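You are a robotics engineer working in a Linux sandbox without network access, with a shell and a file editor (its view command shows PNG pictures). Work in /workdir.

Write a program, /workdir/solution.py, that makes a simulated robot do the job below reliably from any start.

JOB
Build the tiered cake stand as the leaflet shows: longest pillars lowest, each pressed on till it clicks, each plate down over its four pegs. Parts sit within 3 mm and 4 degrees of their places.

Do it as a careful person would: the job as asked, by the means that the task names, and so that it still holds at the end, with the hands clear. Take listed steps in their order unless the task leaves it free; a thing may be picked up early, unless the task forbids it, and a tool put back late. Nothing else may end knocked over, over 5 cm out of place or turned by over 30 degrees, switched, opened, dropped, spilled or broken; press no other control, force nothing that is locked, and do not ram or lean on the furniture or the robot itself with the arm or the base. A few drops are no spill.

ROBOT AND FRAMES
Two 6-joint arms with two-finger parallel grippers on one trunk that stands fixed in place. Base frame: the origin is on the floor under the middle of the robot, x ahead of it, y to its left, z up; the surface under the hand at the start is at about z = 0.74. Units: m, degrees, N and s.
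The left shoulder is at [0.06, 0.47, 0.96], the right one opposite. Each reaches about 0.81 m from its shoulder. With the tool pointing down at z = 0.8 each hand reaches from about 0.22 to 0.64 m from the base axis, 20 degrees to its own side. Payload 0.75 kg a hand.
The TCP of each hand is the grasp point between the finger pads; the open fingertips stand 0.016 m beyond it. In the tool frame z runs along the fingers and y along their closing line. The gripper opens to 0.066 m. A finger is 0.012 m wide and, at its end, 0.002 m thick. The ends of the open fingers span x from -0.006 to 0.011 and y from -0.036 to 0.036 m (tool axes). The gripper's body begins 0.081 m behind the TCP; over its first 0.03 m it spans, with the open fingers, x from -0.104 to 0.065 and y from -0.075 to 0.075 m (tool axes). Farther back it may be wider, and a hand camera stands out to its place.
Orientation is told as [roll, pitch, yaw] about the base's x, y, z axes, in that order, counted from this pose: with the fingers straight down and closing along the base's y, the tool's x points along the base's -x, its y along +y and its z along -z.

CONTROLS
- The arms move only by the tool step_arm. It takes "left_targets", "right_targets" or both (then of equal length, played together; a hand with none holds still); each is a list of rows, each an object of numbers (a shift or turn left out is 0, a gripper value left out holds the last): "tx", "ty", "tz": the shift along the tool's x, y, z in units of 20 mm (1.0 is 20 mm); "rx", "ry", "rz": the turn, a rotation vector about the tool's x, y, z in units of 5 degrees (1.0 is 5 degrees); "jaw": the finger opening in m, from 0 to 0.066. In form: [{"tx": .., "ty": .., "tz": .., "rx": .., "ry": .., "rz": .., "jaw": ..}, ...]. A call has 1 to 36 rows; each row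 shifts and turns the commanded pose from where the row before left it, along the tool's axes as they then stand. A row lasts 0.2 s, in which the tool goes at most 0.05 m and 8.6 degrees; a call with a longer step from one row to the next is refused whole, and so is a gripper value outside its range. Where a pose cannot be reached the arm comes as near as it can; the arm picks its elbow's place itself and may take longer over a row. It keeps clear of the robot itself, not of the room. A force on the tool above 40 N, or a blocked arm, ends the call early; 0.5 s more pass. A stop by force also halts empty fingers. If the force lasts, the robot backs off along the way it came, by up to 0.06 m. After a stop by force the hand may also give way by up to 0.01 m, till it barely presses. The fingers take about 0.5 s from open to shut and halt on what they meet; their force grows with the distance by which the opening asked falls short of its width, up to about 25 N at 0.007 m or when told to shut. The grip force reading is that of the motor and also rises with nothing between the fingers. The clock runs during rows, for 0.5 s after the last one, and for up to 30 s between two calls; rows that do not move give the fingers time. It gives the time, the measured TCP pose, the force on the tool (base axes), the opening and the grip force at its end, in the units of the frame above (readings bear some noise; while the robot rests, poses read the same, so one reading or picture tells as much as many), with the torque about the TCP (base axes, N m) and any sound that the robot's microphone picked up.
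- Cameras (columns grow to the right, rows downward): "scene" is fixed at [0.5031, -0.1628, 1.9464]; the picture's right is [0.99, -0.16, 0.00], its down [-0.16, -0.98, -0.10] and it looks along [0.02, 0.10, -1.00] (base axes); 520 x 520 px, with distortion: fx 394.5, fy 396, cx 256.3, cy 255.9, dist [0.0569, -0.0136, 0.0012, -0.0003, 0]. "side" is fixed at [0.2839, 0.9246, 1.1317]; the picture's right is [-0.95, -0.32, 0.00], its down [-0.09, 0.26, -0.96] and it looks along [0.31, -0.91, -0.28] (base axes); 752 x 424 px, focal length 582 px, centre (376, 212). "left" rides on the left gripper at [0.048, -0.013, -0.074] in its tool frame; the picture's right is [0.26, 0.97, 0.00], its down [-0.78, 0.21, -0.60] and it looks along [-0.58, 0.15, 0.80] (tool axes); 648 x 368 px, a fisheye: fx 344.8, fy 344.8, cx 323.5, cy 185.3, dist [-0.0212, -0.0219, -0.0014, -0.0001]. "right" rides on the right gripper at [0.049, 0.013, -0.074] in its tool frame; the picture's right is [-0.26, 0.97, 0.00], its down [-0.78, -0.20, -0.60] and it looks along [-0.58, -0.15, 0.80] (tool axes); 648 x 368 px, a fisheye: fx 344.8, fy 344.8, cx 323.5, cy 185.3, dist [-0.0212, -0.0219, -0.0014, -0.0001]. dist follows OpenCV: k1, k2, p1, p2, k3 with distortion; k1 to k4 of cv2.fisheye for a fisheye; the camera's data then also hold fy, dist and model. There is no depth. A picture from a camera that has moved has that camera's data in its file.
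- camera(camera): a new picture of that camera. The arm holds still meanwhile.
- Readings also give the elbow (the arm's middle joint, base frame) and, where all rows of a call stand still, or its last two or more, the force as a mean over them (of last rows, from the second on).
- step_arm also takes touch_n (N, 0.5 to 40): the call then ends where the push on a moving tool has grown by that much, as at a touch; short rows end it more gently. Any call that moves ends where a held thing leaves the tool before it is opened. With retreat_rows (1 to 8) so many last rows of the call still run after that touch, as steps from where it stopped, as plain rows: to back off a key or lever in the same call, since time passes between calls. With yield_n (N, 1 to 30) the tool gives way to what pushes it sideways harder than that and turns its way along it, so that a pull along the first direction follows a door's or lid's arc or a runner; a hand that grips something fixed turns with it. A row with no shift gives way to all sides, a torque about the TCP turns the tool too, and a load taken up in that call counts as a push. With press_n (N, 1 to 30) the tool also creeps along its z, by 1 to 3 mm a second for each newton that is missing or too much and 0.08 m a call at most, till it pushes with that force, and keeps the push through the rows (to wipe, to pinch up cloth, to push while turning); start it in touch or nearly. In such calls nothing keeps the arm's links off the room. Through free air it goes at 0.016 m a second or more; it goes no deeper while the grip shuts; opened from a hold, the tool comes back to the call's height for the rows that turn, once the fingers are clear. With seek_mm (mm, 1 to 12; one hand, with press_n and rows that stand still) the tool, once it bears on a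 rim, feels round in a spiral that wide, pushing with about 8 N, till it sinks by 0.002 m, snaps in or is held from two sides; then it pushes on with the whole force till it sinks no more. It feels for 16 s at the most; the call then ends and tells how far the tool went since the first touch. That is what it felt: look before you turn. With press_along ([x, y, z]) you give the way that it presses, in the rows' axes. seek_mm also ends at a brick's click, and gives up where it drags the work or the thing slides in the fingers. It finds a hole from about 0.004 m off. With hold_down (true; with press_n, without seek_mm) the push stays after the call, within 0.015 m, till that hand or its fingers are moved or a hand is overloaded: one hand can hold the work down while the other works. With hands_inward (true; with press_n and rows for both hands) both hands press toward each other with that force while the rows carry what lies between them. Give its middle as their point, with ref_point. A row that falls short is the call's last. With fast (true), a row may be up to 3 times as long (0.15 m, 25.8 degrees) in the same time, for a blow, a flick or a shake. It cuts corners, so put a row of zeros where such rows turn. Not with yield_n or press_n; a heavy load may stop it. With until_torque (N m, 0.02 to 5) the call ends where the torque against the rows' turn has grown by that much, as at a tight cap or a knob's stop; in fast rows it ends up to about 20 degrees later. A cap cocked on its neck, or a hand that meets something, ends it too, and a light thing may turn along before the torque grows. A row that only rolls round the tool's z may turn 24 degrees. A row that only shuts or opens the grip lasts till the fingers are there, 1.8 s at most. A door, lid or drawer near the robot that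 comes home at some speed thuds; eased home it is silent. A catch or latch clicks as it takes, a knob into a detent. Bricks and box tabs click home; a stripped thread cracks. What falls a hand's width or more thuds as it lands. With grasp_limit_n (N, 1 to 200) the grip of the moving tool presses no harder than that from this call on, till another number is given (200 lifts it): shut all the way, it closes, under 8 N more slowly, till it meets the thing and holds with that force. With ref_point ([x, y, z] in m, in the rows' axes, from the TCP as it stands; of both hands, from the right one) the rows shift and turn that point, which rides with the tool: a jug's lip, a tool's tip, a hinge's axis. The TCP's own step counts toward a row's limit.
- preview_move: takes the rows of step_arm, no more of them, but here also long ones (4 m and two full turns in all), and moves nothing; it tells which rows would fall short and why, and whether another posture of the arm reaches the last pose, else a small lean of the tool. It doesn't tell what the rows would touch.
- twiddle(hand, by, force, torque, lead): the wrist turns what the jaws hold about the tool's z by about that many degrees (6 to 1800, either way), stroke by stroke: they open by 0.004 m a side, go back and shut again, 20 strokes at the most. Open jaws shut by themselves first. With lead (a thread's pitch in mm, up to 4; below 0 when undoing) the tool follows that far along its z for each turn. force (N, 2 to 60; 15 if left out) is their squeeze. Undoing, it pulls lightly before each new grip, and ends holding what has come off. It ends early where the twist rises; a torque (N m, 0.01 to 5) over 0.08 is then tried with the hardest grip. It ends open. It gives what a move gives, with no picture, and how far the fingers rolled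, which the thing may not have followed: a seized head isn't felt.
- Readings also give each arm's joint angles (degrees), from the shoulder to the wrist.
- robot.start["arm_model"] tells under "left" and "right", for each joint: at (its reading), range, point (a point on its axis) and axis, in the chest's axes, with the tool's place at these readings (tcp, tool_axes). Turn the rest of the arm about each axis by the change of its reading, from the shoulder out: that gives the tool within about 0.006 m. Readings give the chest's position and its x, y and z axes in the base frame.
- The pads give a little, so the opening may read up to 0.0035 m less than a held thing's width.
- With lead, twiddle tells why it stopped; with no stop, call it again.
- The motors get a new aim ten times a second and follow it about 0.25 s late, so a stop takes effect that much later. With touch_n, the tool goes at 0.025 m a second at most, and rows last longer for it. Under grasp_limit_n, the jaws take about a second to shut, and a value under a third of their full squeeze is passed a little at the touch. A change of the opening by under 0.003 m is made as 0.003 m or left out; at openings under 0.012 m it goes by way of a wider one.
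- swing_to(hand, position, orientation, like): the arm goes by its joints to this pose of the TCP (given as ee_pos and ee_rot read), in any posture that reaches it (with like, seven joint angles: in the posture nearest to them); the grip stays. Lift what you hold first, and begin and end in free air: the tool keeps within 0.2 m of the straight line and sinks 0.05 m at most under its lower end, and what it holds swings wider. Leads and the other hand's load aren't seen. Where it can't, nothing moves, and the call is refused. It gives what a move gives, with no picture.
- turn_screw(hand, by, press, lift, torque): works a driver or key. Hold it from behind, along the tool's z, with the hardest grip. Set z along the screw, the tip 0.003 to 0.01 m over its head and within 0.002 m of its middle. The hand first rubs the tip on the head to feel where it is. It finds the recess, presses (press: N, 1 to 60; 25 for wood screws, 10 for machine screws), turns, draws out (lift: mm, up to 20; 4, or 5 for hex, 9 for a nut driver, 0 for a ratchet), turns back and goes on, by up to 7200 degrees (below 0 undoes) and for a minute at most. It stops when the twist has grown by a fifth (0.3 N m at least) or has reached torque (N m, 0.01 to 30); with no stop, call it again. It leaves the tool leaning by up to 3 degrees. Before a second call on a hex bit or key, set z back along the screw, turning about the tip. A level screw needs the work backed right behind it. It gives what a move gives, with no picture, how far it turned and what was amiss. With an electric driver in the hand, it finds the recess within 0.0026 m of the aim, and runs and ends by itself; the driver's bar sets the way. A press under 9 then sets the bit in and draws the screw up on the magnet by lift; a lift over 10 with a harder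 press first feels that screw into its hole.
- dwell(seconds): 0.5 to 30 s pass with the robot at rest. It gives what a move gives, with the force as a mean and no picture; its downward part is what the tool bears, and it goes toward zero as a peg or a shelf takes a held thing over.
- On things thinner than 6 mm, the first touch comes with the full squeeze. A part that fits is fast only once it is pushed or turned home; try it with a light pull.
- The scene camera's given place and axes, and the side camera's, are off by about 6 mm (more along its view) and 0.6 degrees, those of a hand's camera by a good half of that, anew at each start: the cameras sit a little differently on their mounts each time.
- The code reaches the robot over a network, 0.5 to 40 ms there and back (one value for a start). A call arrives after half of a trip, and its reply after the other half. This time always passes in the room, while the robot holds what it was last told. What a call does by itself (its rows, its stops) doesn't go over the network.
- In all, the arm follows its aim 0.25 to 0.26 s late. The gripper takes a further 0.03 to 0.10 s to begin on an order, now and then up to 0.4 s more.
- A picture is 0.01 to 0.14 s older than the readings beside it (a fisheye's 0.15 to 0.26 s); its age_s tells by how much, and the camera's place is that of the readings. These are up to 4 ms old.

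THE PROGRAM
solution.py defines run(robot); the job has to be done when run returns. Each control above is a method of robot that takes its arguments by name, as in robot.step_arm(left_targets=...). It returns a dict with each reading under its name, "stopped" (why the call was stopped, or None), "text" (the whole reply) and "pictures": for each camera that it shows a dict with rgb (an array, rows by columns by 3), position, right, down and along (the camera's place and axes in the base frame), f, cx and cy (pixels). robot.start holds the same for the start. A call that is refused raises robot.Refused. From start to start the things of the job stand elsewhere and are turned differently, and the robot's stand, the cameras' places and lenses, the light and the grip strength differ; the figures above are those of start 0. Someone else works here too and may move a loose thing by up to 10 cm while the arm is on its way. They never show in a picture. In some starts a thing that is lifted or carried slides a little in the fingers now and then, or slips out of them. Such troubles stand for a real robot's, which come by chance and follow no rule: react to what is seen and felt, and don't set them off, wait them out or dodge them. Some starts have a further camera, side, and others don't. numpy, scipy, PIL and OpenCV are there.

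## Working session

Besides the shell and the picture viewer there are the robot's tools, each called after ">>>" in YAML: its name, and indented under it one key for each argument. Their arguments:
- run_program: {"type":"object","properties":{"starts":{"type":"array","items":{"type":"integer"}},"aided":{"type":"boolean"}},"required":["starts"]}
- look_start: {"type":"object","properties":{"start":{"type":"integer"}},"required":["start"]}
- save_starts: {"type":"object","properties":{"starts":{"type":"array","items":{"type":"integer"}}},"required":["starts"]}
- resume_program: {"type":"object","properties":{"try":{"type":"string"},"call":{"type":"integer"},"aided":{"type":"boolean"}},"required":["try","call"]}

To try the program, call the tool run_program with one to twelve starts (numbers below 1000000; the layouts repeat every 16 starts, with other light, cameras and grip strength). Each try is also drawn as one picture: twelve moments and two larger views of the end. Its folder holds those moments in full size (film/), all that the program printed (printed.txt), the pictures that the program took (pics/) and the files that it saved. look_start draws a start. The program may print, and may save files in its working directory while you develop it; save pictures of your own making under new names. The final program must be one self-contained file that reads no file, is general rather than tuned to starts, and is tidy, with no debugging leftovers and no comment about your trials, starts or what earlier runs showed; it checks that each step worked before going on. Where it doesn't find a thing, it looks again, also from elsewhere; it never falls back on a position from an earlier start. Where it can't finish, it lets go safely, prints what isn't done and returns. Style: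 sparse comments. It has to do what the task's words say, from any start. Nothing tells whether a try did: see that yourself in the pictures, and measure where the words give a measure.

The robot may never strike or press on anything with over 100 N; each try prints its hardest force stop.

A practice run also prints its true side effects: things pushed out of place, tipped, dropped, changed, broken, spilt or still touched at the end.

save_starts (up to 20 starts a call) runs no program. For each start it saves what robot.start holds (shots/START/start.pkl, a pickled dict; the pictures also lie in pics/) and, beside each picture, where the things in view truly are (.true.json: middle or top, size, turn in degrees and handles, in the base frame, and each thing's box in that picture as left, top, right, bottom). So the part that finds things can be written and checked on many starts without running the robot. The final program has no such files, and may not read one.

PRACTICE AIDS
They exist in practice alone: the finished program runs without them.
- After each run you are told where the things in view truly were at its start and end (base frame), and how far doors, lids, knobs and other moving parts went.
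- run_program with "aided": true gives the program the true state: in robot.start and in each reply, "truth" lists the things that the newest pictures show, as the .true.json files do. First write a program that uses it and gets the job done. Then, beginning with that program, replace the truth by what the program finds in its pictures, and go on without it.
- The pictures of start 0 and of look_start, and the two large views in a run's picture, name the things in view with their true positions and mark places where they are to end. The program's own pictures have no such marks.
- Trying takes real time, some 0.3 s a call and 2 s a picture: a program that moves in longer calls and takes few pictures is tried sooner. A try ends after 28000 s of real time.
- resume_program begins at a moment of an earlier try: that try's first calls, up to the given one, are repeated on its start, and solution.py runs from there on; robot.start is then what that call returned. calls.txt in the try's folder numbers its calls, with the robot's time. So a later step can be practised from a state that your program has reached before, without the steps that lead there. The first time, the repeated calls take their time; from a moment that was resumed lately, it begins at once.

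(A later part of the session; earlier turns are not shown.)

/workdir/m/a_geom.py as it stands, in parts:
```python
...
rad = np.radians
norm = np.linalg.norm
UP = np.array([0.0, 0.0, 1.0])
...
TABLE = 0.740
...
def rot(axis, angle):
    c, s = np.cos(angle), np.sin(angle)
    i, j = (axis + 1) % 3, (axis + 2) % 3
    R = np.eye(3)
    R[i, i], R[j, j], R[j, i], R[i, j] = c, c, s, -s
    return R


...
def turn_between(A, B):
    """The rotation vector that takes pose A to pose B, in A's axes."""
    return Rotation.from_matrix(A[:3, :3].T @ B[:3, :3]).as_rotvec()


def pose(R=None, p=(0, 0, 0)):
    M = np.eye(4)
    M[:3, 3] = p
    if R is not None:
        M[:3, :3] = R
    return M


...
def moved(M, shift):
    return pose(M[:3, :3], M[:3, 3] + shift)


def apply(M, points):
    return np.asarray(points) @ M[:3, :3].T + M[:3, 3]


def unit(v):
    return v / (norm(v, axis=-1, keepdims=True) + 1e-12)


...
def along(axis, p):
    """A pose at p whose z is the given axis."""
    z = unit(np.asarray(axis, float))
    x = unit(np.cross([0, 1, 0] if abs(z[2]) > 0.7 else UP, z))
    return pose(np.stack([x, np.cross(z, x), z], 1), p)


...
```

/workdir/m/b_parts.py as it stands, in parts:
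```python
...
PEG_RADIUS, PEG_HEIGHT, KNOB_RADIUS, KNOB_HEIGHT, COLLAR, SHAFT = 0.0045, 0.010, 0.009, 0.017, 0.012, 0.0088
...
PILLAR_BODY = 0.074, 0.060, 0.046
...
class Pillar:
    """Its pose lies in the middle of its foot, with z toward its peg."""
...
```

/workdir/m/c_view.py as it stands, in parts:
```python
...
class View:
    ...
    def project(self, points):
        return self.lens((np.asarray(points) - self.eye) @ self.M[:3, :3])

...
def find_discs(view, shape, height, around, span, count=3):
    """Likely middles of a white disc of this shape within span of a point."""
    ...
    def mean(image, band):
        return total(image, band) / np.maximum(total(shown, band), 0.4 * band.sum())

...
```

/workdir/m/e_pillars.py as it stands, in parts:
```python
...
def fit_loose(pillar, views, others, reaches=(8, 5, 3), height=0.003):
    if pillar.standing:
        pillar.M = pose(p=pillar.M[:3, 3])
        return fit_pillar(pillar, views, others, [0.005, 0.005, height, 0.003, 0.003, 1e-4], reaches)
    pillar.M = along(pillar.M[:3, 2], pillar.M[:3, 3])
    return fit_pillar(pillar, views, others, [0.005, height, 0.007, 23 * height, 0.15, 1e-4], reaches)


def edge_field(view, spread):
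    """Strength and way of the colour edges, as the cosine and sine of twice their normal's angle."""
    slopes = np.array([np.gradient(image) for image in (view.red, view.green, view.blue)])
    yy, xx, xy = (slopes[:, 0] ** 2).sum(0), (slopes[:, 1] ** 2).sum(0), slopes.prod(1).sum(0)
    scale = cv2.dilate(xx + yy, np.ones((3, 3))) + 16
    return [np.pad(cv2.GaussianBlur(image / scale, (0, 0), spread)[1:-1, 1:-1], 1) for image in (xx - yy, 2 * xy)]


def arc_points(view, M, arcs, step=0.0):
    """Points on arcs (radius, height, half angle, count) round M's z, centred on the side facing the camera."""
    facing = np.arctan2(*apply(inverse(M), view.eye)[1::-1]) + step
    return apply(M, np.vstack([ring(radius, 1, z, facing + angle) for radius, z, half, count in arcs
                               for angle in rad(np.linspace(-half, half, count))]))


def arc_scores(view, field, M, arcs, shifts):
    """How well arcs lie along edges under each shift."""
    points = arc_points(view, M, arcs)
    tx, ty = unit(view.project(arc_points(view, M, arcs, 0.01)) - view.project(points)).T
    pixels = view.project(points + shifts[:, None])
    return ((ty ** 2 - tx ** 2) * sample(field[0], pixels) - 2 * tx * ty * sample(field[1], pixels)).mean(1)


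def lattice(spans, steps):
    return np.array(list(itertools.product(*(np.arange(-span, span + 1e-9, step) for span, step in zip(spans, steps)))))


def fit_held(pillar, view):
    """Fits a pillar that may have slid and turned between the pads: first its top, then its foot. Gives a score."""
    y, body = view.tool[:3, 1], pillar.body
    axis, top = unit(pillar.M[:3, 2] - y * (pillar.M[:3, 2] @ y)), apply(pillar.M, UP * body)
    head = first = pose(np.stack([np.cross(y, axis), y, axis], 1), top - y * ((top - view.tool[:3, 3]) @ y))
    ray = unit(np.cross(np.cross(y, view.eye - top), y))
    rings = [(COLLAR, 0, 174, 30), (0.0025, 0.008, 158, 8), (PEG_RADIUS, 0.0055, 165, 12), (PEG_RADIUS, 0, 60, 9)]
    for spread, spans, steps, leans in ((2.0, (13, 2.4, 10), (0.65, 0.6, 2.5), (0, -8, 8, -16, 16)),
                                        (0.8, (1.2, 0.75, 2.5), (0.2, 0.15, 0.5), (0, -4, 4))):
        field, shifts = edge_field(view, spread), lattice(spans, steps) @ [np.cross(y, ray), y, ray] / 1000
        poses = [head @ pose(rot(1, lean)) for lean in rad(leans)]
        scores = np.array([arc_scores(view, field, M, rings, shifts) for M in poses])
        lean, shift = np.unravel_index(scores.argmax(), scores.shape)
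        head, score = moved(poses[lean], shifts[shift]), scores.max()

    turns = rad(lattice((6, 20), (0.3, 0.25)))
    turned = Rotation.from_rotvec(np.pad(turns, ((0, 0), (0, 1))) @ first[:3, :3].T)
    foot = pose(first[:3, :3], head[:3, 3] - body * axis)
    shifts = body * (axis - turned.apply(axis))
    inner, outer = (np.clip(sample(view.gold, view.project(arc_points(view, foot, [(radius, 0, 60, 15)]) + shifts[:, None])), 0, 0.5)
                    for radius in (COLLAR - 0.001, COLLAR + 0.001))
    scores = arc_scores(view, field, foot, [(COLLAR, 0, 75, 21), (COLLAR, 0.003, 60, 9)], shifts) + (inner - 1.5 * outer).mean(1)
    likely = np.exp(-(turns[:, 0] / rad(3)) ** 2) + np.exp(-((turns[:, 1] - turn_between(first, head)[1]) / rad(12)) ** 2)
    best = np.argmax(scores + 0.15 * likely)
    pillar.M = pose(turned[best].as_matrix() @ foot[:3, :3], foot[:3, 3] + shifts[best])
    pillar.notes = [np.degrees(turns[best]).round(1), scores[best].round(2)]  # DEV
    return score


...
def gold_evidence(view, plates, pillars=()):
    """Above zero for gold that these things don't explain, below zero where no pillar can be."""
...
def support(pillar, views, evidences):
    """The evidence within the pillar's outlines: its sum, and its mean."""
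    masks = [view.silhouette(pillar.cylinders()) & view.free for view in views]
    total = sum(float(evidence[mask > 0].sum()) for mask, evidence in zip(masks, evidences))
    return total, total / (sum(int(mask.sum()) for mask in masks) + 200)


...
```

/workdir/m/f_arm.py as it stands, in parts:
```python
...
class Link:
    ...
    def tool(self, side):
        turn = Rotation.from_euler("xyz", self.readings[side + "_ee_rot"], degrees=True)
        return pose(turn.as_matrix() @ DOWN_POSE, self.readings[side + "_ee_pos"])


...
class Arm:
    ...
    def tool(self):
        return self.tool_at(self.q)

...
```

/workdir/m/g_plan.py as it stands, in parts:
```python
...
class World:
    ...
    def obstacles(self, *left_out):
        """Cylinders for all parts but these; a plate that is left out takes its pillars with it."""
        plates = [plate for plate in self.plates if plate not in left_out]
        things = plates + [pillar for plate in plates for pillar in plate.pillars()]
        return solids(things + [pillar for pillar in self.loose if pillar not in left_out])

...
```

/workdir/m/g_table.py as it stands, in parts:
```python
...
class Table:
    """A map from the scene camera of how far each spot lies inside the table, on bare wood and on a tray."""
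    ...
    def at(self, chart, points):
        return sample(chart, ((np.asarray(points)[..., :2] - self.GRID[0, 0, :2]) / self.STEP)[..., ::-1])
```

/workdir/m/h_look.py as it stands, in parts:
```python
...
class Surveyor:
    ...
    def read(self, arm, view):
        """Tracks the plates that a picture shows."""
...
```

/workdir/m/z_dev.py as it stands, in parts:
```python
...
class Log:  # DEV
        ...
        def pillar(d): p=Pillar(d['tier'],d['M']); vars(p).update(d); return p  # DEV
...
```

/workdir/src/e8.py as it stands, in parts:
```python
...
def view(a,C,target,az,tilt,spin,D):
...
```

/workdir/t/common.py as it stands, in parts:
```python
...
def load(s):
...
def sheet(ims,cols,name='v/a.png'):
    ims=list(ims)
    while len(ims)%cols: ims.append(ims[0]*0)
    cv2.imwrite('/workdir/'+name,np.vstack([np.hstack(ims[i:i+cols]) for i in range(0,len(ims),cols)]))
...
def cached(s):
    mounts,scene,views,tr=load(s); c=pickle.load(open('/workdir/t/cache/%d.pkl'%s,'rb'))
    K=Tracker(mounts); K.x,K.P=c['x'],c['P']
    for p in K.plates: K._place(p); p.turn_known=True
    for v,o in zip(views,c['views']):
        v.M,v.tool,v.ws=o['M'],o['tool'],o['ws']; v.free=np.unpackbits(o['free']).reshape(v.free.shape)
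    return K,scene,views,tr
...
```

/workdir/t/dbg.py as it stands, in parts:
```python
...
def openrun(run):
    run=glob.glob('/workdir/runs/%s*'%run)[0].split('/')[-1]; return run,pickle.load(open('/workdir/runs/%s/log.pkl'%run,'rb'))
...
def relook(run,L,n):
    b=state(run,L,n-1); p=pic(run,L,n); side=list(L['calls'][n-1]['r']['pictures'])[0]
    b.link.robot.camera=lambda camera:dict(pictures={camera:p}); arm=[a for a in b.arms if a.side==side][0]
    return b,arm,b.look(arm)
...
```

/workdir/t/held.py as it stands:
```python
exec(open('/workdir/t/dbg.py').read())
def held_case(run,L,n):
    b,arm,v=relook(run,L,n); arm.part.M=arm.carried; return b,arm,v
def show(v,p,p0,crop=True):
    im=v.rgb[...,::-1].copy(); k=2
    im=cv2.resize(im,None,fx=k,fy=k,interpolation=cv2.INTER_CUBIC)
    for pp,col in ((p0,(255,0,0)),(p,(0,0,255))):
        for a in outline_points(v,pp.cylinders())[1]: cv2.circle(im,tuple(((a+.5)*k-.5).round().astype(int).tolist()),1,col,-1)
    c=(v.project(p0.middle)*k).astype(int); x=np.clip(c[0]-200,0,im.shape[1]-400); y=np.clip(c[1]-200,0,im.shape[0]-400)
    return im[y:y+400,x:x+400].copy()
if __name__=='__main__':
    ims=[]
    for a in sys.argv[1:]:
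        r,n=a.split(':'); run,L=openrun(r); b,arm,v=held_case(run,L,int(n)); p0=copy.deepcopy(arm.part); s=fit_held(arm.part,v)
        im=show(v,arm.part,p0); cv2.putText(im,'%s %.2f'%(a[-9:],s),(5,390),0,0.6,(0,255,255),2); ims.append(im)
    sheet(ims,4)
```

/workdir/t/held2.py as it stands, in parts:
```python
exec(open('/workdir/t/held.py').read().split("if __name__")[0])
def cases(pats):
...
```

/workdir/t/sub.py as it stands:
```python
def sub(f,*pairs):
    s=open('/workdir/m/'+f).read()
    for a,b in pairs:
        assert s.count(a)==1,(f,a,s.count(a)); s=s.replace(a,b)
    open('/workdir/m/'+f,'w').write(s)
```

```bash
cd /workdir && cat > t/held3.py <<'E'
exec(open('/workdir/t/held.py').read().split("if __name__")[0])
ims=[]
for a in sys.argv[1:]:
    r,n=a.split(':'); run,L=openrun(r); b,arm,view=held_case(run,L,int(n)); pillar=arm.part
    y, body = view.tool[:3, 1], pillar.body
    axis, top = unit(pillar.M[:3, 2] - y * (pillar.M[:3, 2] @ y)), apply(pillar.M, UP * body)
    head = first = pose(np.stack([np.cross(y, axis), y, axis], 1), top - y * ((top - view.tool[:3, 3]) @ y))
    ray = unit(np.cross(np.cross(y, view.eye - top), y))
    rings = [(COLLAR, 0, 174, 30), (0.0025, 0.008, 158, 8), (PEG_RADIUS, 0.0055, 165, 12), (PEG_RADIUS, 0, 60, 9)]
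    for spans0 in ((13,2.4,10),(2,1.2,2.5)):
      head=first
      for spread, spans, steps, leans in ((2.0, spans0, (0.65, 0.6, 2.5), (0, -8, 8, -16, 16) if spans0[0]>5 else (0,)),(0.8, (1.2, 0.75, 2.5), (0.2, 0.15, 0.5), (0, -4, 4))):
        field, shifts = edge_field(view, spread), lattice(spans, steps) @ [np.cross(y, ray), y, ray] / 1000
        poses = [head @ pose(rot(1, lean)) for lean in rad(leans)]
        scores = np.array([arc_scores(view, field, M, rings, shifts) for M in poses])
        lean, shift = np.unravel_index(scores.argmax(), scores.shape)
        head, score = moved(poses[lean], shifts[shift]), scores.max()
        print(a,spans0,spread,round(score,3),((head-first)[:3,3]@np.array([np.cross(y, ray), y, ray]).T*1e3).round(1),[arc_scores(view,field,head,[r],np.zeros((1,3))).round(2)[0] for r in rings])
      im=cv2.resize(view.rgb[...,::-1].copy(),None,fx=2,fy=2,interpolation=cv2.INTER_CUBIC)
      for p in view.project(arc_points(view,head,rings)): cv2.circle(im,tuple(((p+.5)*2-.5).round().astype(int).tolist()),2,(0,0,255),-1)
      c=(view.project(first[:3,3])*2).astype(int); x=np.clip(c[0]-200,0,im.shape[1]-400); yy=np.clip(c[1]-200,0,im.shape[0]-400); ims.append(im[yy:yy+400,x:x+400].copy())
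sheet(ims,4)
E
python3 t/held3.py 020_start33:106 020_start32:378 020_start33:104 020_start32:349
```

```text
020_start33:106 (13, 2.4, 10) 2.0 0.252 [  3.2  -0.6 -10. ] [np.float64(0.11), np.float64(0.0), np.float64(0.39), np.float64(0.75)]
020_start33:106 (13, 2.4, 10) 0.8 0.283 [  2.6  -0.5 -12. ] [np.float64(0.15), np.float64(-0.02), np.float64(0.41), np.float64(0.75)]
020_start33:106 (2, 1.2, 2.5) 2.0 0.241 [ 0.6  0.6 -0. ] [np.float64(0.27), np.float64(0.24), np.float64(0.13), np.float64(0.28)]
020_start33:106 (2, 1.2, 2.5) 0.8 0.482 [ 0.2  0.8 -0.5] [np.float64(0.51), np.float64(0.5), np.float64(0.33), np.float64(0.56)]
020_start32:378 (13, 2.4, 10) 2.0 0.237 [ -0.6  -0.  -10. ] [np.float64(0.13), np.float64(0.15), np.float64(0.19), np.float64(0.67)]
020_start32:378 (13, 2.4, 10) 0.8 0.301 [ -0.4  -0.3 -10.5] [np.float64(0.17), np.float64(0.11), np.float64(0.42), np.float64(0.75)]
020_start32:378 (2, 1.2, 2.5) 2.0 0.233 [-2.   0.6  0. ] [np.float64(0.23), np.float64(0.21), np.float64(0.13), np.float64(0.38)]
020_start32:378 (2, 1.2, 2.5) 0.8 0.422 [-2.2  0.3  0.5] [np.float64(0.42), np.float64(0.48), np.float64(0.26), np.float64(0.56)]
020_start33:104 (13, 2.4, 10) 2.0 0.261 [-0.6  0.6 -0. ] [np.float64(0.25), np.float64(0.31), np.float64(0.23), np.float64(0.31)]
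020_start33:104 (13, 2.4, 10) 0.8 0.412 [-0.6  0.9  1. ] [np.float64(0.41), np.float64(0.36), np.float64(0.35), np.float64(0.56)]
020_start33:104 (2, 1.2, 2.5) 2.0 0.256 [-0.7  0.6 -0. ] [np.float64(0.24), np.float64(0.3), np.float64(0.24), np.float64(0.29)]
020_start33:104 (2, 1.2, 2.5) 0.8 0.413 [-0.5  0.8  0.5] [np.float64(0.41), np.float64(0.5), np.float64(0.24), np.float64(0.57)]
020_start32:349 (13, 2.4, 10) 2.0 0.283 [0. 0. 0.] [np.float64(0.32), np.float64(0.17), np.float64(0.22), np.float64(0.32)]
020_start32:349 (13, 2.4, 10) 0.8 0.486 [-0.   0.  -0.5] [np.float64(0.55), np.float64(0.36), np.float64(0.34), np.float64(0.57)]
020_start32:349 (2, 1.2, 2.5) 2.0 0.284 [-0. -0.  0.] [np.float64(0.32), np.float64(0.17), np.float64(0.23), np.float64(0.32)]
020_start32:349 (2, 1.2, 2.5) 0.8 0.484 [-0.   0.  -0.5] [np.float64(0.54), np.float64(0.35), np.float64(0.37), np.float64(0.58)]
```

View /workdir/v/a.png

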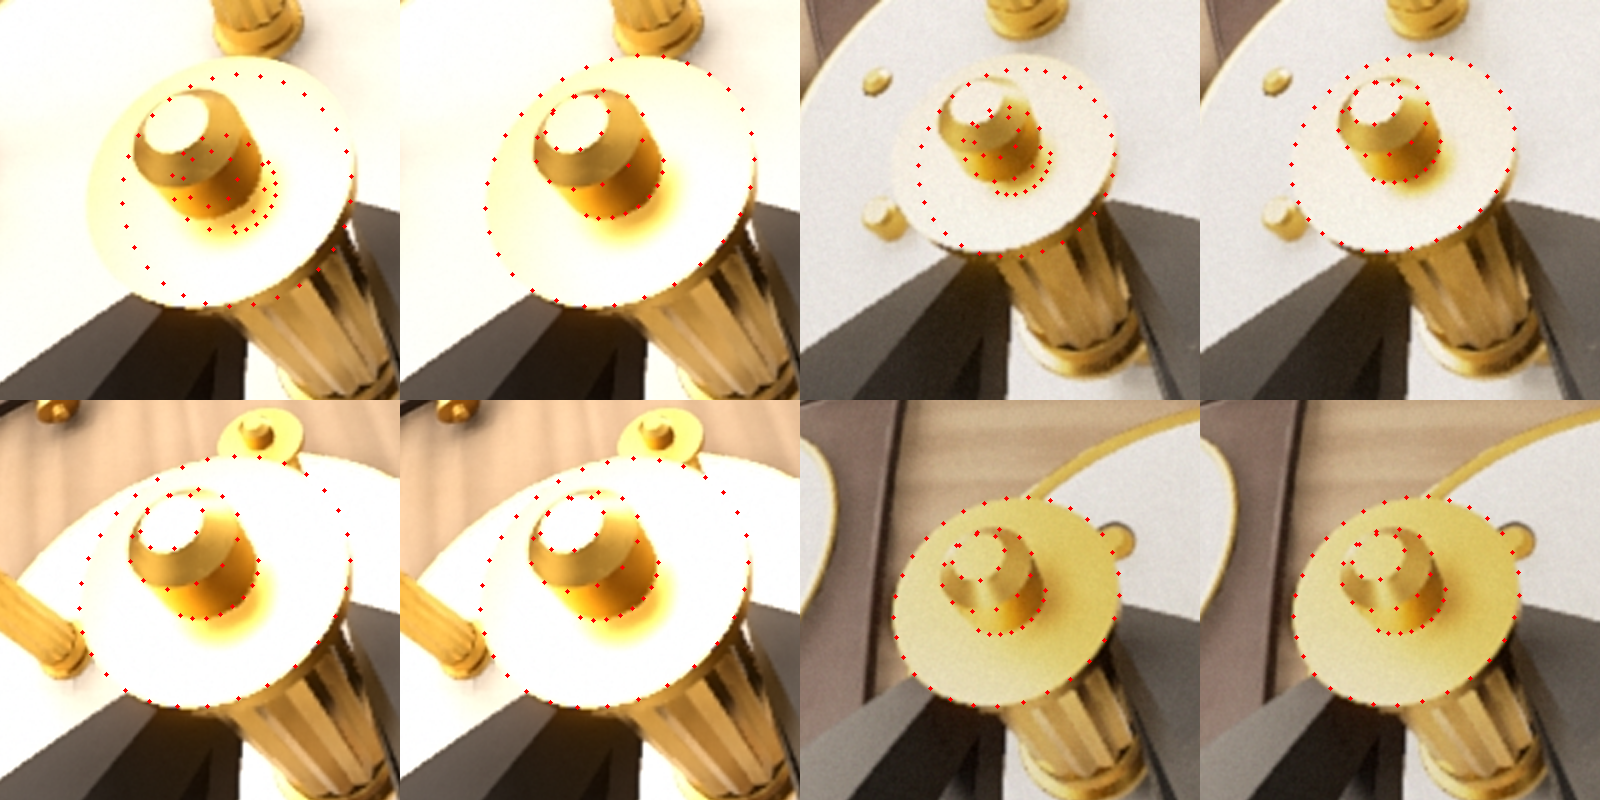

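```bash
cd /workdir && python3 - <<'E'
exec(open('t/sub.py').read())
s=open('m/e_pillars.py').read()
a=s.index('def fit_held'); b=s.index('    turns = rad(lattice((6, 20)')
new='''def fit_top(view, first, spans, leans):
    """The best score and pose for the top of a held pillar, within spans (mm) of the pose first."""
    y = view.tool[:3, 1]
    ray = unit(np.cross(np.cross(y, view.eye - first[:3, 3]), y))
    rings = [(COLLAR, 0, 174, 30), (0.0025, 0.008, 158, 8), (PEG_RADIUS, 0.0055, 165, 12), (PEG_RADIUS, 0, 60, 9)]

    def search(field, M, spans, steps, leans, count):
        shifts = lattice(spans, steps) @ [np.cross(y, ray), y, ray] / 1000
        poses = [M @ pose(rot(1, lean)) for lean in rad(leans)]
        scores = np.array([arc_scores(view, field, M, rings, shifts) for M in poses])
        for _ in range(count):
            lean, shift = np.unravel_index(scores.argmax(), scores.shape)
            yield scores.max(), moved(poses[lean], shifts[shift])
            scores[:, norm(shifts - shifts[shift], axis=1) < 0.003] = -1

    rough, fine = edge_field(view, 2.0), edge_field(view, 0.8)
    return max((fit for _, M in search(rough, first, spans, (0.65, 0.6, 2.5), leans, 4)
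                for fit in search(fine, M, (1.2, 0.75, 2.5), (0.2, 0.15, 0.5), (0, -4, 4), 1)), key=lambda fit: fit[0])


def fit_held(pillar, view):
    """Fits a pillar that may have slid and turned between the pads: first its top, then its foot. Gives a score."""
    y, body = view.tool[:3, 1], pillar.body
    axis, top = unit(pillar.M[:3, 2] - y * (pillar.M[:3, 2] @ y)), apply(pillar.M, UP * body)
    first = pose(np.stack([np.cross(y, axis), y, axis], 1), top - y * ((top - view.tool[:3, 3]) @ y))
    score, head = fit_top(view, first, (5.2, 1.8, 5), (0, -8, 8))
    if score < 0.3:
        score, head = fit_top(view, first, (26, 1.8, 15), np.arange(-32, 33, 8))

    field = edge_field(view, 0.8)
'''
s=s[:a]+new+s[b:]
open('m/e_pillars.py','w').write(s)
sub('e_pillars.py',('''    """Strength and way of the colour edges, as the cosine and sine of twice their normal's angle."""''','''    """Strength and way of the sharp colour edges, as the cosine and sine of twice their normal's angle."""'''),
('''    return [np.pad(cv2.GaussianBlur(image / scale, (0, 0), spread)[1:-1, 1:-1], 1) for image in (xx - yy, 2 * xy)]''',
'''    return [np.pad((cv2.GaussianBlur(image, (0, 0), spread) - 0.7 * cv2.GaussianBlur(image, (0, 0), 6))[1:-1, 1:-1], 1)
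            for image in ((xx - yy) / scale, 2 * xy / scale)]'''),
('turns = rad(lattice((6, 20), (0.3, 0.25)))','turns = rad(lattice((6, 20), (0.3, 0.25))) + [0, turn_between(first, head)[1]]'))
E
time python3 t/held2.py 019 020 2>&1 | tail -70
```

```text
84 score [0.147 0.335 0.397 0.44 ] err mean [-0.7    0.052 -0.589 -0.085] sd [1.063 2.166 1.606 2.179] t 0.27808666229248047
020_start33 126 [  0.15  -2.45 -14.1   -6.48  -7.86] [array([  0.3, -13. ]), np.float64(0.09)]
019_start19 451 [ 0.15 -4.79 -7.92 -8.59 12.35] [array([  2.7, -17. ]), np.float64(0.53)]
020_start32 396 [  0.39  -2.29  -2.52  -5.46 -12.73] [array([-5.1, 15. ]), np.float64(0.36)]
019_start19 280 [ 0.31 -3.22  1.12 -0.86 -0.82] [array([-1.2, -2.2]), np.float64(0.42)]
019_start19 245 [ 0.31 -2.91  1.92 -1.37  0.34] [array([-1.2,  0.2]), np.float64(0.33)]
019_start19 235 [ 0.3  -1.71  2.73 -0.74 -0.39] [array([-1.5, -5.2]), np.float64(0.59)]
020_start32 378 [ 0.35  0.23  2.74 -1.9  -0.49] [array([-0.9,  0. ]), np.float64(0.57)]
019_start19 268 [ 0.34 -2.64  2.49 -1.66 -0.33] [array([-0.9, -0.8]), np.float64(0.45)]
real	0m37.890s
user	0m36.808s
sys	0m0.657s
```

View /workdir/v/a.png

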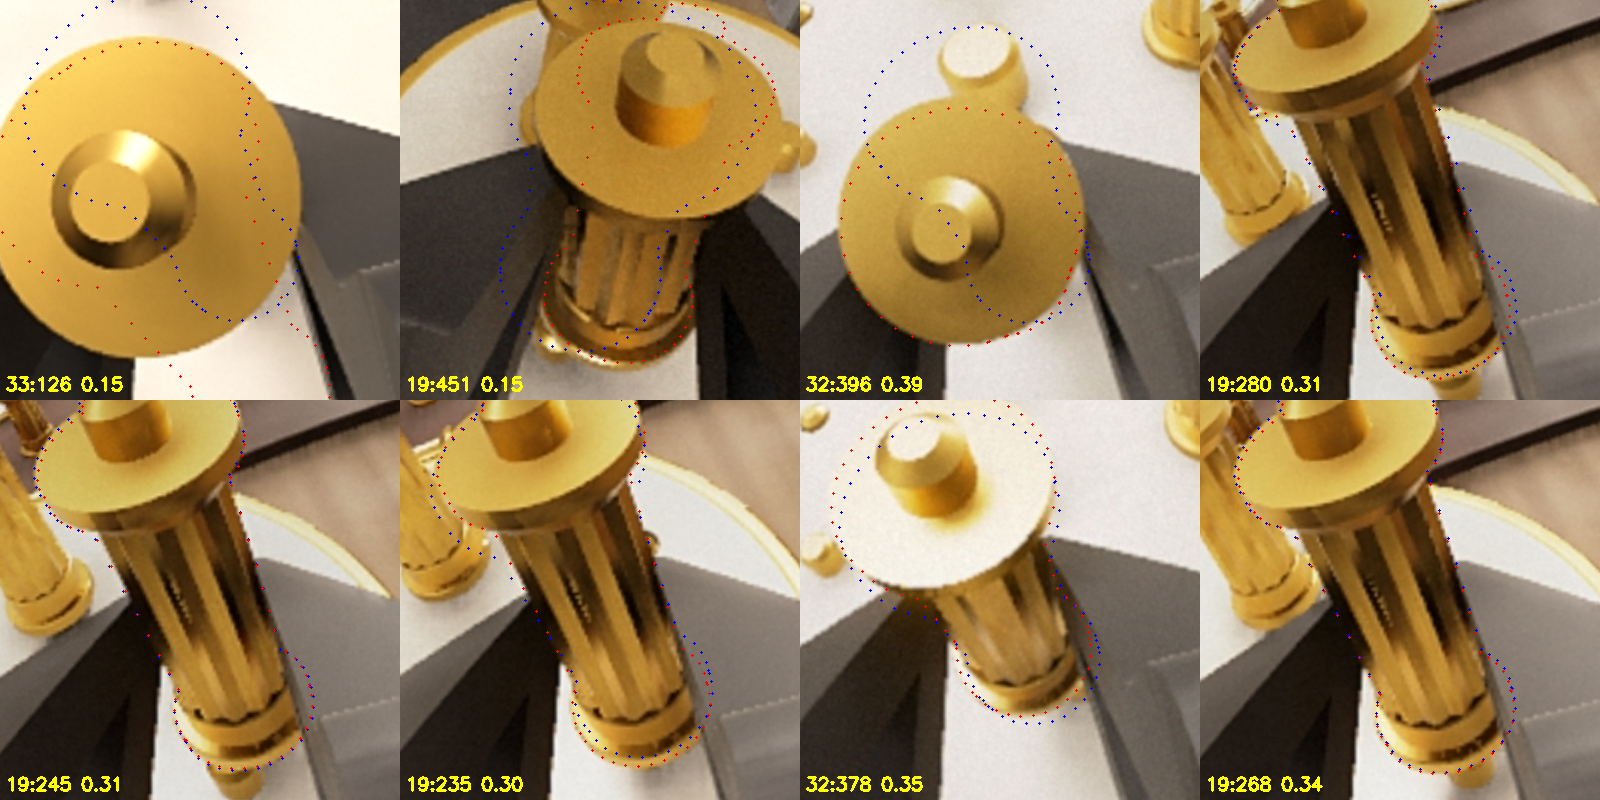

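```bash
cd /workdir && cat > t/press.py <<'E'
exec(open('/workdir/t/dbg.py').read())
for pat in sys.argv[1:]:
  for d in sorted(glob.glob('/workdir/runs/%s*'%pat)):
    run,L=openrun(d.split('/')[-1]); print('==',run)
    lines=[l.split() for l in open(d+'/log.txt')]; n=0; out=''
    for w in lines:
        if w[:1]==['take']: side=w[1]; what=w[2]
        if w[:1]==['miss']:
            if out: print(out); out=''
            n=int(w[1]); k=0
        if w[:1]==['press'] and what!='plate':
            r=L['calls'][n+k]['r']; 
            if k==0: r0=L['calls'][n-1]['r']; out='%d %s%s grip %.0f f0 %.0f:'%(n,side[0],what,r0[side+'_finger_force'],r0[side+'_contact_force'][2])
            f=r[side+'_contact_force']; out+='  %s%s/%.0f,%.0f'%(w[2],'!' if 'snap' in ' '.join(w) else '',f[2],np.hypot(f[0],f[1])); k+=1
    print(out)
E
python3 t/press.py 018 019 020
```

```text
== 018_start25

== 019_start16
107 r0 grip 32 f0 6:  2.5/10,7  2.1/12,2  1.4!/16,2

== 019_start17
57 r0 grip 26 f0 4:  -1.0/10,1  -1.2/13,3  -1.6!/19,4
207 r0 grip 26 f0 3:  -6.8/9,5
220 r0 grip 26 f0 2:  -8.4/6,8
230 r0 grip 26 f0 2:  -10.6/2,4
241 r0 grip 26 f0 2:  -9.9/3,2
248 r0 grip 26 f0 3:  -12.3/3,1
260 r0 grip 26 f0 3:  -11.4/2,4
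273 r0 grip 26 f0 2:  -6.4/2,1
281 r0 grip 26 f0 2:  -11.7/2,2
290 r0 grip 26 f0 3:  -8.8/1,1
302 r0 grip 26 f0 2:  -10.2/3,4
314 r0 grip 26 f0 3:  -8.3/2,0
322 r0 grip 26 f0 1:  -10.7/0,1
331 r0 grip 26 f0 3:  -11.5/2,5
343 r0 grip 26 f0 2:  -8.4/2,1
356 r0 grip 26 f0 2:  -9.9/2,3
367 r0 grip 26 f0 2:  -9.2/2,2
== 019_start18
134 r0 grip 22 f0 7:  0.9/6,5  0.3/11,3  -0.7!/18,5

== 019_start19
58 r0 grip 23 f0 5:  4.4/10,2  4.5/14,0  3.6!/17,3
83 r0 grip 24 f0 8:  2.3/12,6  1.5!/15,3
112 r0 grip 24 f0 4:  2.8/10,2  1.8!/15,3
135 r0 grip 24 f0 10:  2.0/13,5  1.4!/19,2
189 r1 grip 24 f0 5:  3.0/12,0  2.0!/14,3
217 r1 grip 24 f0 8:  8.0/15,7
230 r1 grip 24 f0 8:  8.6/12,4
240 r1 grip 24 f0 8:  9.7/14,3
253 r1 grip 24 f0 9:  10.1/13,0
263 r1 grip 24 f0 8:  10.1/14,0
275 r1 grip 24 f0 8:  6.8/14,4
283 r1 grip 23 f0 4:  0.8/11,2  0.1!/16,3
330 r1 grip 24 f0 4:  1.6/12,4  1.2!/15,2
374 r1 grip 24 f0 2:  1.5/8,1  1.1/14,5  0.7!/18,8
433 l2 grip 24 f0 3:  2.1/11,2  2.0/14,9  1.2!/20,6
494 l2 grip 24 f0 7:  8.9/17,4
503 l2 grip 24 f0 3:  2.8/14,11  2.0!/20,7
525 l2 grip 24 f0 10:  5.2/15,2  5.1/19,3  0.5!/22,2
561 l2 grip 24 f0 9:  0.5!/10,2

== 020_start32
137 r0 grip 30 f0 6:  0.2/10,2  -0.8!/12,2
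161 r0 grip 30 f0 6:  -1.2/12,5  -2.1!/16,7
224 r0 grip 30 f0 10:  0.0/11,5  -1.2!/15,4
260 r0 grip 30 f0 13:  -1.7!/16,8
319 r1 grip 31 f0 11:  7.2/17,3
330 r1 grip 30 f0 12:  1.9/14,2  1.9/18,4  0.2/22,6  -8.2!/24,6
358 r1 grip 30 f0 3:  0.4/11,2  -0.4!/14,2
389 r1 grip 30 f0 2:  -1.6/13,1  -2.1/17,1  -6.8/22,2
434 r1 grip 30 f0 15:  -1.9!/16,3
460 r1 grip 30 f0 6:  -0.2/13,0  -0.6!/19,7
515 l2 grip 30 f0 1:  -0.5/3,14  0.8/4,4  -0.3/10,4  -0.5/13,3  -1.3!/15,4
541 l2 grip 30 f0 2:  2.3/3,8  2.0/5,2  2.3/10,4  1.4/14,5  1.2/18,7  0.7/24,5  0.2/24,10
561 l2 grip 30 f0 7:  1.0/9,6  0.9/13,3  0.1!/17,4
611 l2 grip 30 f0 4:  0.0/13,1  -0.7!/19,4
651 l2 grip 30 f0 2:  7.0/6,2
660 l2 grip 30 f0 5:  -0.6/11,1  -1.5!/14,4

== 020_start33
57 r0 grip 28 f0 11:  2.8/17,12  2.5/19,1  2.2/28,6  -1.0/28,9  -3.3!/30,8
88 r0 grip 28 f0 8:  1.4/13,3  0.3!/18,3
117 r0 grip 28 f0 3:  -1.5/10,3  -1.3/14,2  -1.8/22,2  -2.4/27,5  -6.6/30,7
193 r0 grip 28 f0 12:  2.3/17,4  2.1/23,6  1.7/30,3  1.3/34,12  -5.6!/31,7

== 020_start34
```

```bash
cd /workdir && cat > t/ident.py <<'E'
exec(open('/workdir/t/dbg.py').read())
for pat in sys.argv[1:]:
  for d in sorted(glob.glob('/workdir/runs/%s*'%pat)):
    run,L=openrun(d.split('/')[-1]); print('==',run)
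    import re
    for l in open(d+'/log.txt'):
        w=l.split()
        if w[:1]==['take']: at=np.array(re.search(r'\[(.*?)\]',l).group(1).split(),float)
        if w[:1]==['confirm']:
            n=int(w[1]); b,arm,v=relook(run,L,n); p=min(b.world.loose,key=lambda p:norm(p.M[:3,3]-at)); others=b.world.obstacles(p)
            fit_loose(p,[v],others,(12,8,5,3),0.0007); ev=gold_evidence(v,b.plates,[o for o in b.world.loose if o is not p]); out=''
            res=[]
            for tier,body in enumerate(PILLAR_BODY):
              for way in (1,) if p.standing else (1,-1):
                best=None
                for slide in (0,) if p.standing else (-1,0,1):
                    ax=p.M[:3,2]; mid=p.middle+ax*(0.004+slide*(body-p.body)/2)
                    q=Pillar(tier,p.M if p.standing else along(way*ax,mid-way*ax*(body/2+0.004)))
                    s=fit_loose(q,[v],others,(8,5,3),0.0007); t,m=support(q,[v],[ev]); r=(t*(0.5+s),s)
                    best=r if best is None or r[1]>best[1] else best
                res.append((tier==p.tier and way==1,best))
            own=[r for ok,r in res if ok][0]; oth=[r for ok,r in res if not ok]
            print(n,p.tier,'S' if p.standing else 'L','share %.2f vs %.2f   merit ratio %.2f'%(own[1],max(r[1] for r in oth),own[0]/max(r[0] for r in oth)))
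E
python3 t/ident.py 020 | paste - - 
```

```text
== 020_start32	35 2 L share 0.63 vs 0.59   merit ratio 1.06
53 2 L share 0.60 vs 0.42   merit ratio 1.72	110 0 S share 0.54 vs 0.52   merit ratio 0.58
145 0 S share 0.67 vs 0.39   merit ratio 1.36	168 0 L share 0.63 vs 0.50   merit ratio 1.33
183 0 L share 0.03 vs 0.09   merit ratio 0.47	202 0 L share 0.67 vs 0.51   merit ratio 1.45
231 0 L share 0.71 vs 0.51   merit ratio 1.41	246 0 L share 0.71 vs 0.55   merit ratio 1.42
297 1 S share 0.79 vs 0.46   merit ratio 1.63	339 1 S share 0.78 vs 0.51   merit ratio 1.53
365 1 L share 0.63 vs 0.47   merit ratio 1.52	418 1 L share 0.77 vs 0.58   merit ratio 1.68
440 1 L share 0.65 vs 0.50   merit ratio 1.37	496 2 L share 0.69 vs 0.44   merit ratio 1.77
526 2 L share 0.75 vs 0.51   merit ratio 1.54	569 2 L share 0.66 vs 0.47   merit ratio 1.67
591 2 L share 0.69 vs 0.48   merit ratio 2.10	618 2 L share 0.59 vs 0.57   merit ratio 1.18
636 2 L share 0.58 vs 0.43   merit ratio 1.64	== 020_start33
37 0 S share 0.78 vs 0.39   merit ratio 1.74	67 0 L share 0.75 vs 0.52   merit ratio 1.53
95 0 L share 0.66 vs 0.47   merit ratio 1.42	171 0 L share 0.62 vs 0.46   merit ratio 1.45
203 0 L share 0.67 vs 0.48   merit ratio 1.24	229 0 L share 0.62 vs 0.45   merit ratio 1.45
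256 0 L share 0.67 vs 0.44   merit ratio 1.55	== 020_start34
74 0 S share 0.46 vs 0.46   merit ratio 0.03	93 0 S share 0.48 vs 0.50   merit ratio -0.03
110 0 S share 0.47 vs 0.45   merit ratio 0.15	127 0 S share 0.47 vs 0.47   merit ratio 0.22
```

```bash
cd /workdir && cat > t/trays.py <<'E'
exec(open('/workdir/t/common.py').read())
ims=[]
for s in range(16,32):
    K,scene,views,tr=cached(s)
    mids={p:find_discs(scene,p.shape,TABLE+(0.013 if p.level else 0.018),[0.55,0],0.6)[0][1] for p in K.plates}
    scene.M=moved(scene.M,np.mean([p.M[:3,3]-m for p,m in mids.items()],0)); T=Table(scene,K.plates)
    out=''
    for t in tr:
        if 'pillar' in t['name'] and t['centre'][2]<0.7585:
            c=np.array(t['centre']); out+=' %s z%.0f w%.0f'%(t['name'][0],(c[2]-0.74)*1e3,1e3*(T.at(T.on_wood,c[None])[0]-T.at(T.on_tray,c[None])[0]))
    print(s%16,out)
E
python3 t/trays.py; python3 - <<'E'
import pickle
L=pickle.load(open('/workdir/runs/020_start33/log.pkl','rb'))
for n in range(204,212): r=L['calls'][n-1]['r']; print(n,r['right_contact_force'],r['right_ee_pos'])
import numpy as np
for run in ('020_start32','020_start33','019_start19'):
    L=pickle.load(open('/workdir/runs/%s/log.pkl'%run,'rb')); f=[]
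    for c in L['calls']:
        for h in('left','right'):
            if c['name']=='step_arm' and h+'_targets' in c['args'] and c['args'][h+'_targets'][-1]['jaw']>0.01: f.append(c['r'][h+'_contact_force'][2])
    print(np.percentile(f,[0,5,50,90,95,99,100]))
E
```

```text
0  l z12 w40 s z17 w18 s z12 w58 s z12 w38
1  l z12 w-20 m z12 w-21 s z17 w14 s z12 w29
2  l z12 w41 l z17 w16
3  m z12 w-15 m z12 w78
4  l z18 w-18 m z12 w-34 s z12 w-24
5  l z17 w20 s z12 w54
6  l z17 w13
7  m z12 w33 m z12 w44 s z18 w9
8  m z17 w9 m z17 w-5
9  s z16 w15 s z17 w5
10  l z17 w-20 l z12 w-24 m z12 w60 s z16 w8
11  m z12 w34
12  l z17 w26 m z12 w31 s z17 w20
13  l z17 w-15 m z16 w-22
14  l z12 w-14 l z17 w-19 s z12 w19
15  s z12 w34
204 [-4.6, 0.2, 1.4] [0.4024, -0.477, 0.8684]
205 [1.8, -0.1, 2.2] [0.4009, -0.4789, 0.8172]
206 [-5.1, 0.3, 3.0] [0.4022, -0.4783, 0.7822]
207 [7.2, -0.1, -3.0] [0.4012, -0.4784, 0.7809]
208 [-8.3, -0.7, 20.1] [0.4019, -0.4783, 0.7642]
209 [2.2, -0.8, 27.8] [0.4021, -0.4784, 0.764]
210 [-4.4, -2.7, 32.6] [0.4021, -0.4784, 0.7639]
211 [0.9, 0.5, 8.2] [0.402, -0.4784, 0.7643]
[-5.9  -4.35  0.5   3.    3.45  5.    6.1 ]
[-5.    -4.06   0.3    7.16  26.36  36.648 38.5  ]
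[-8.    -4.5    0.8    2.9    3.385  4.391  7.6  ]
```

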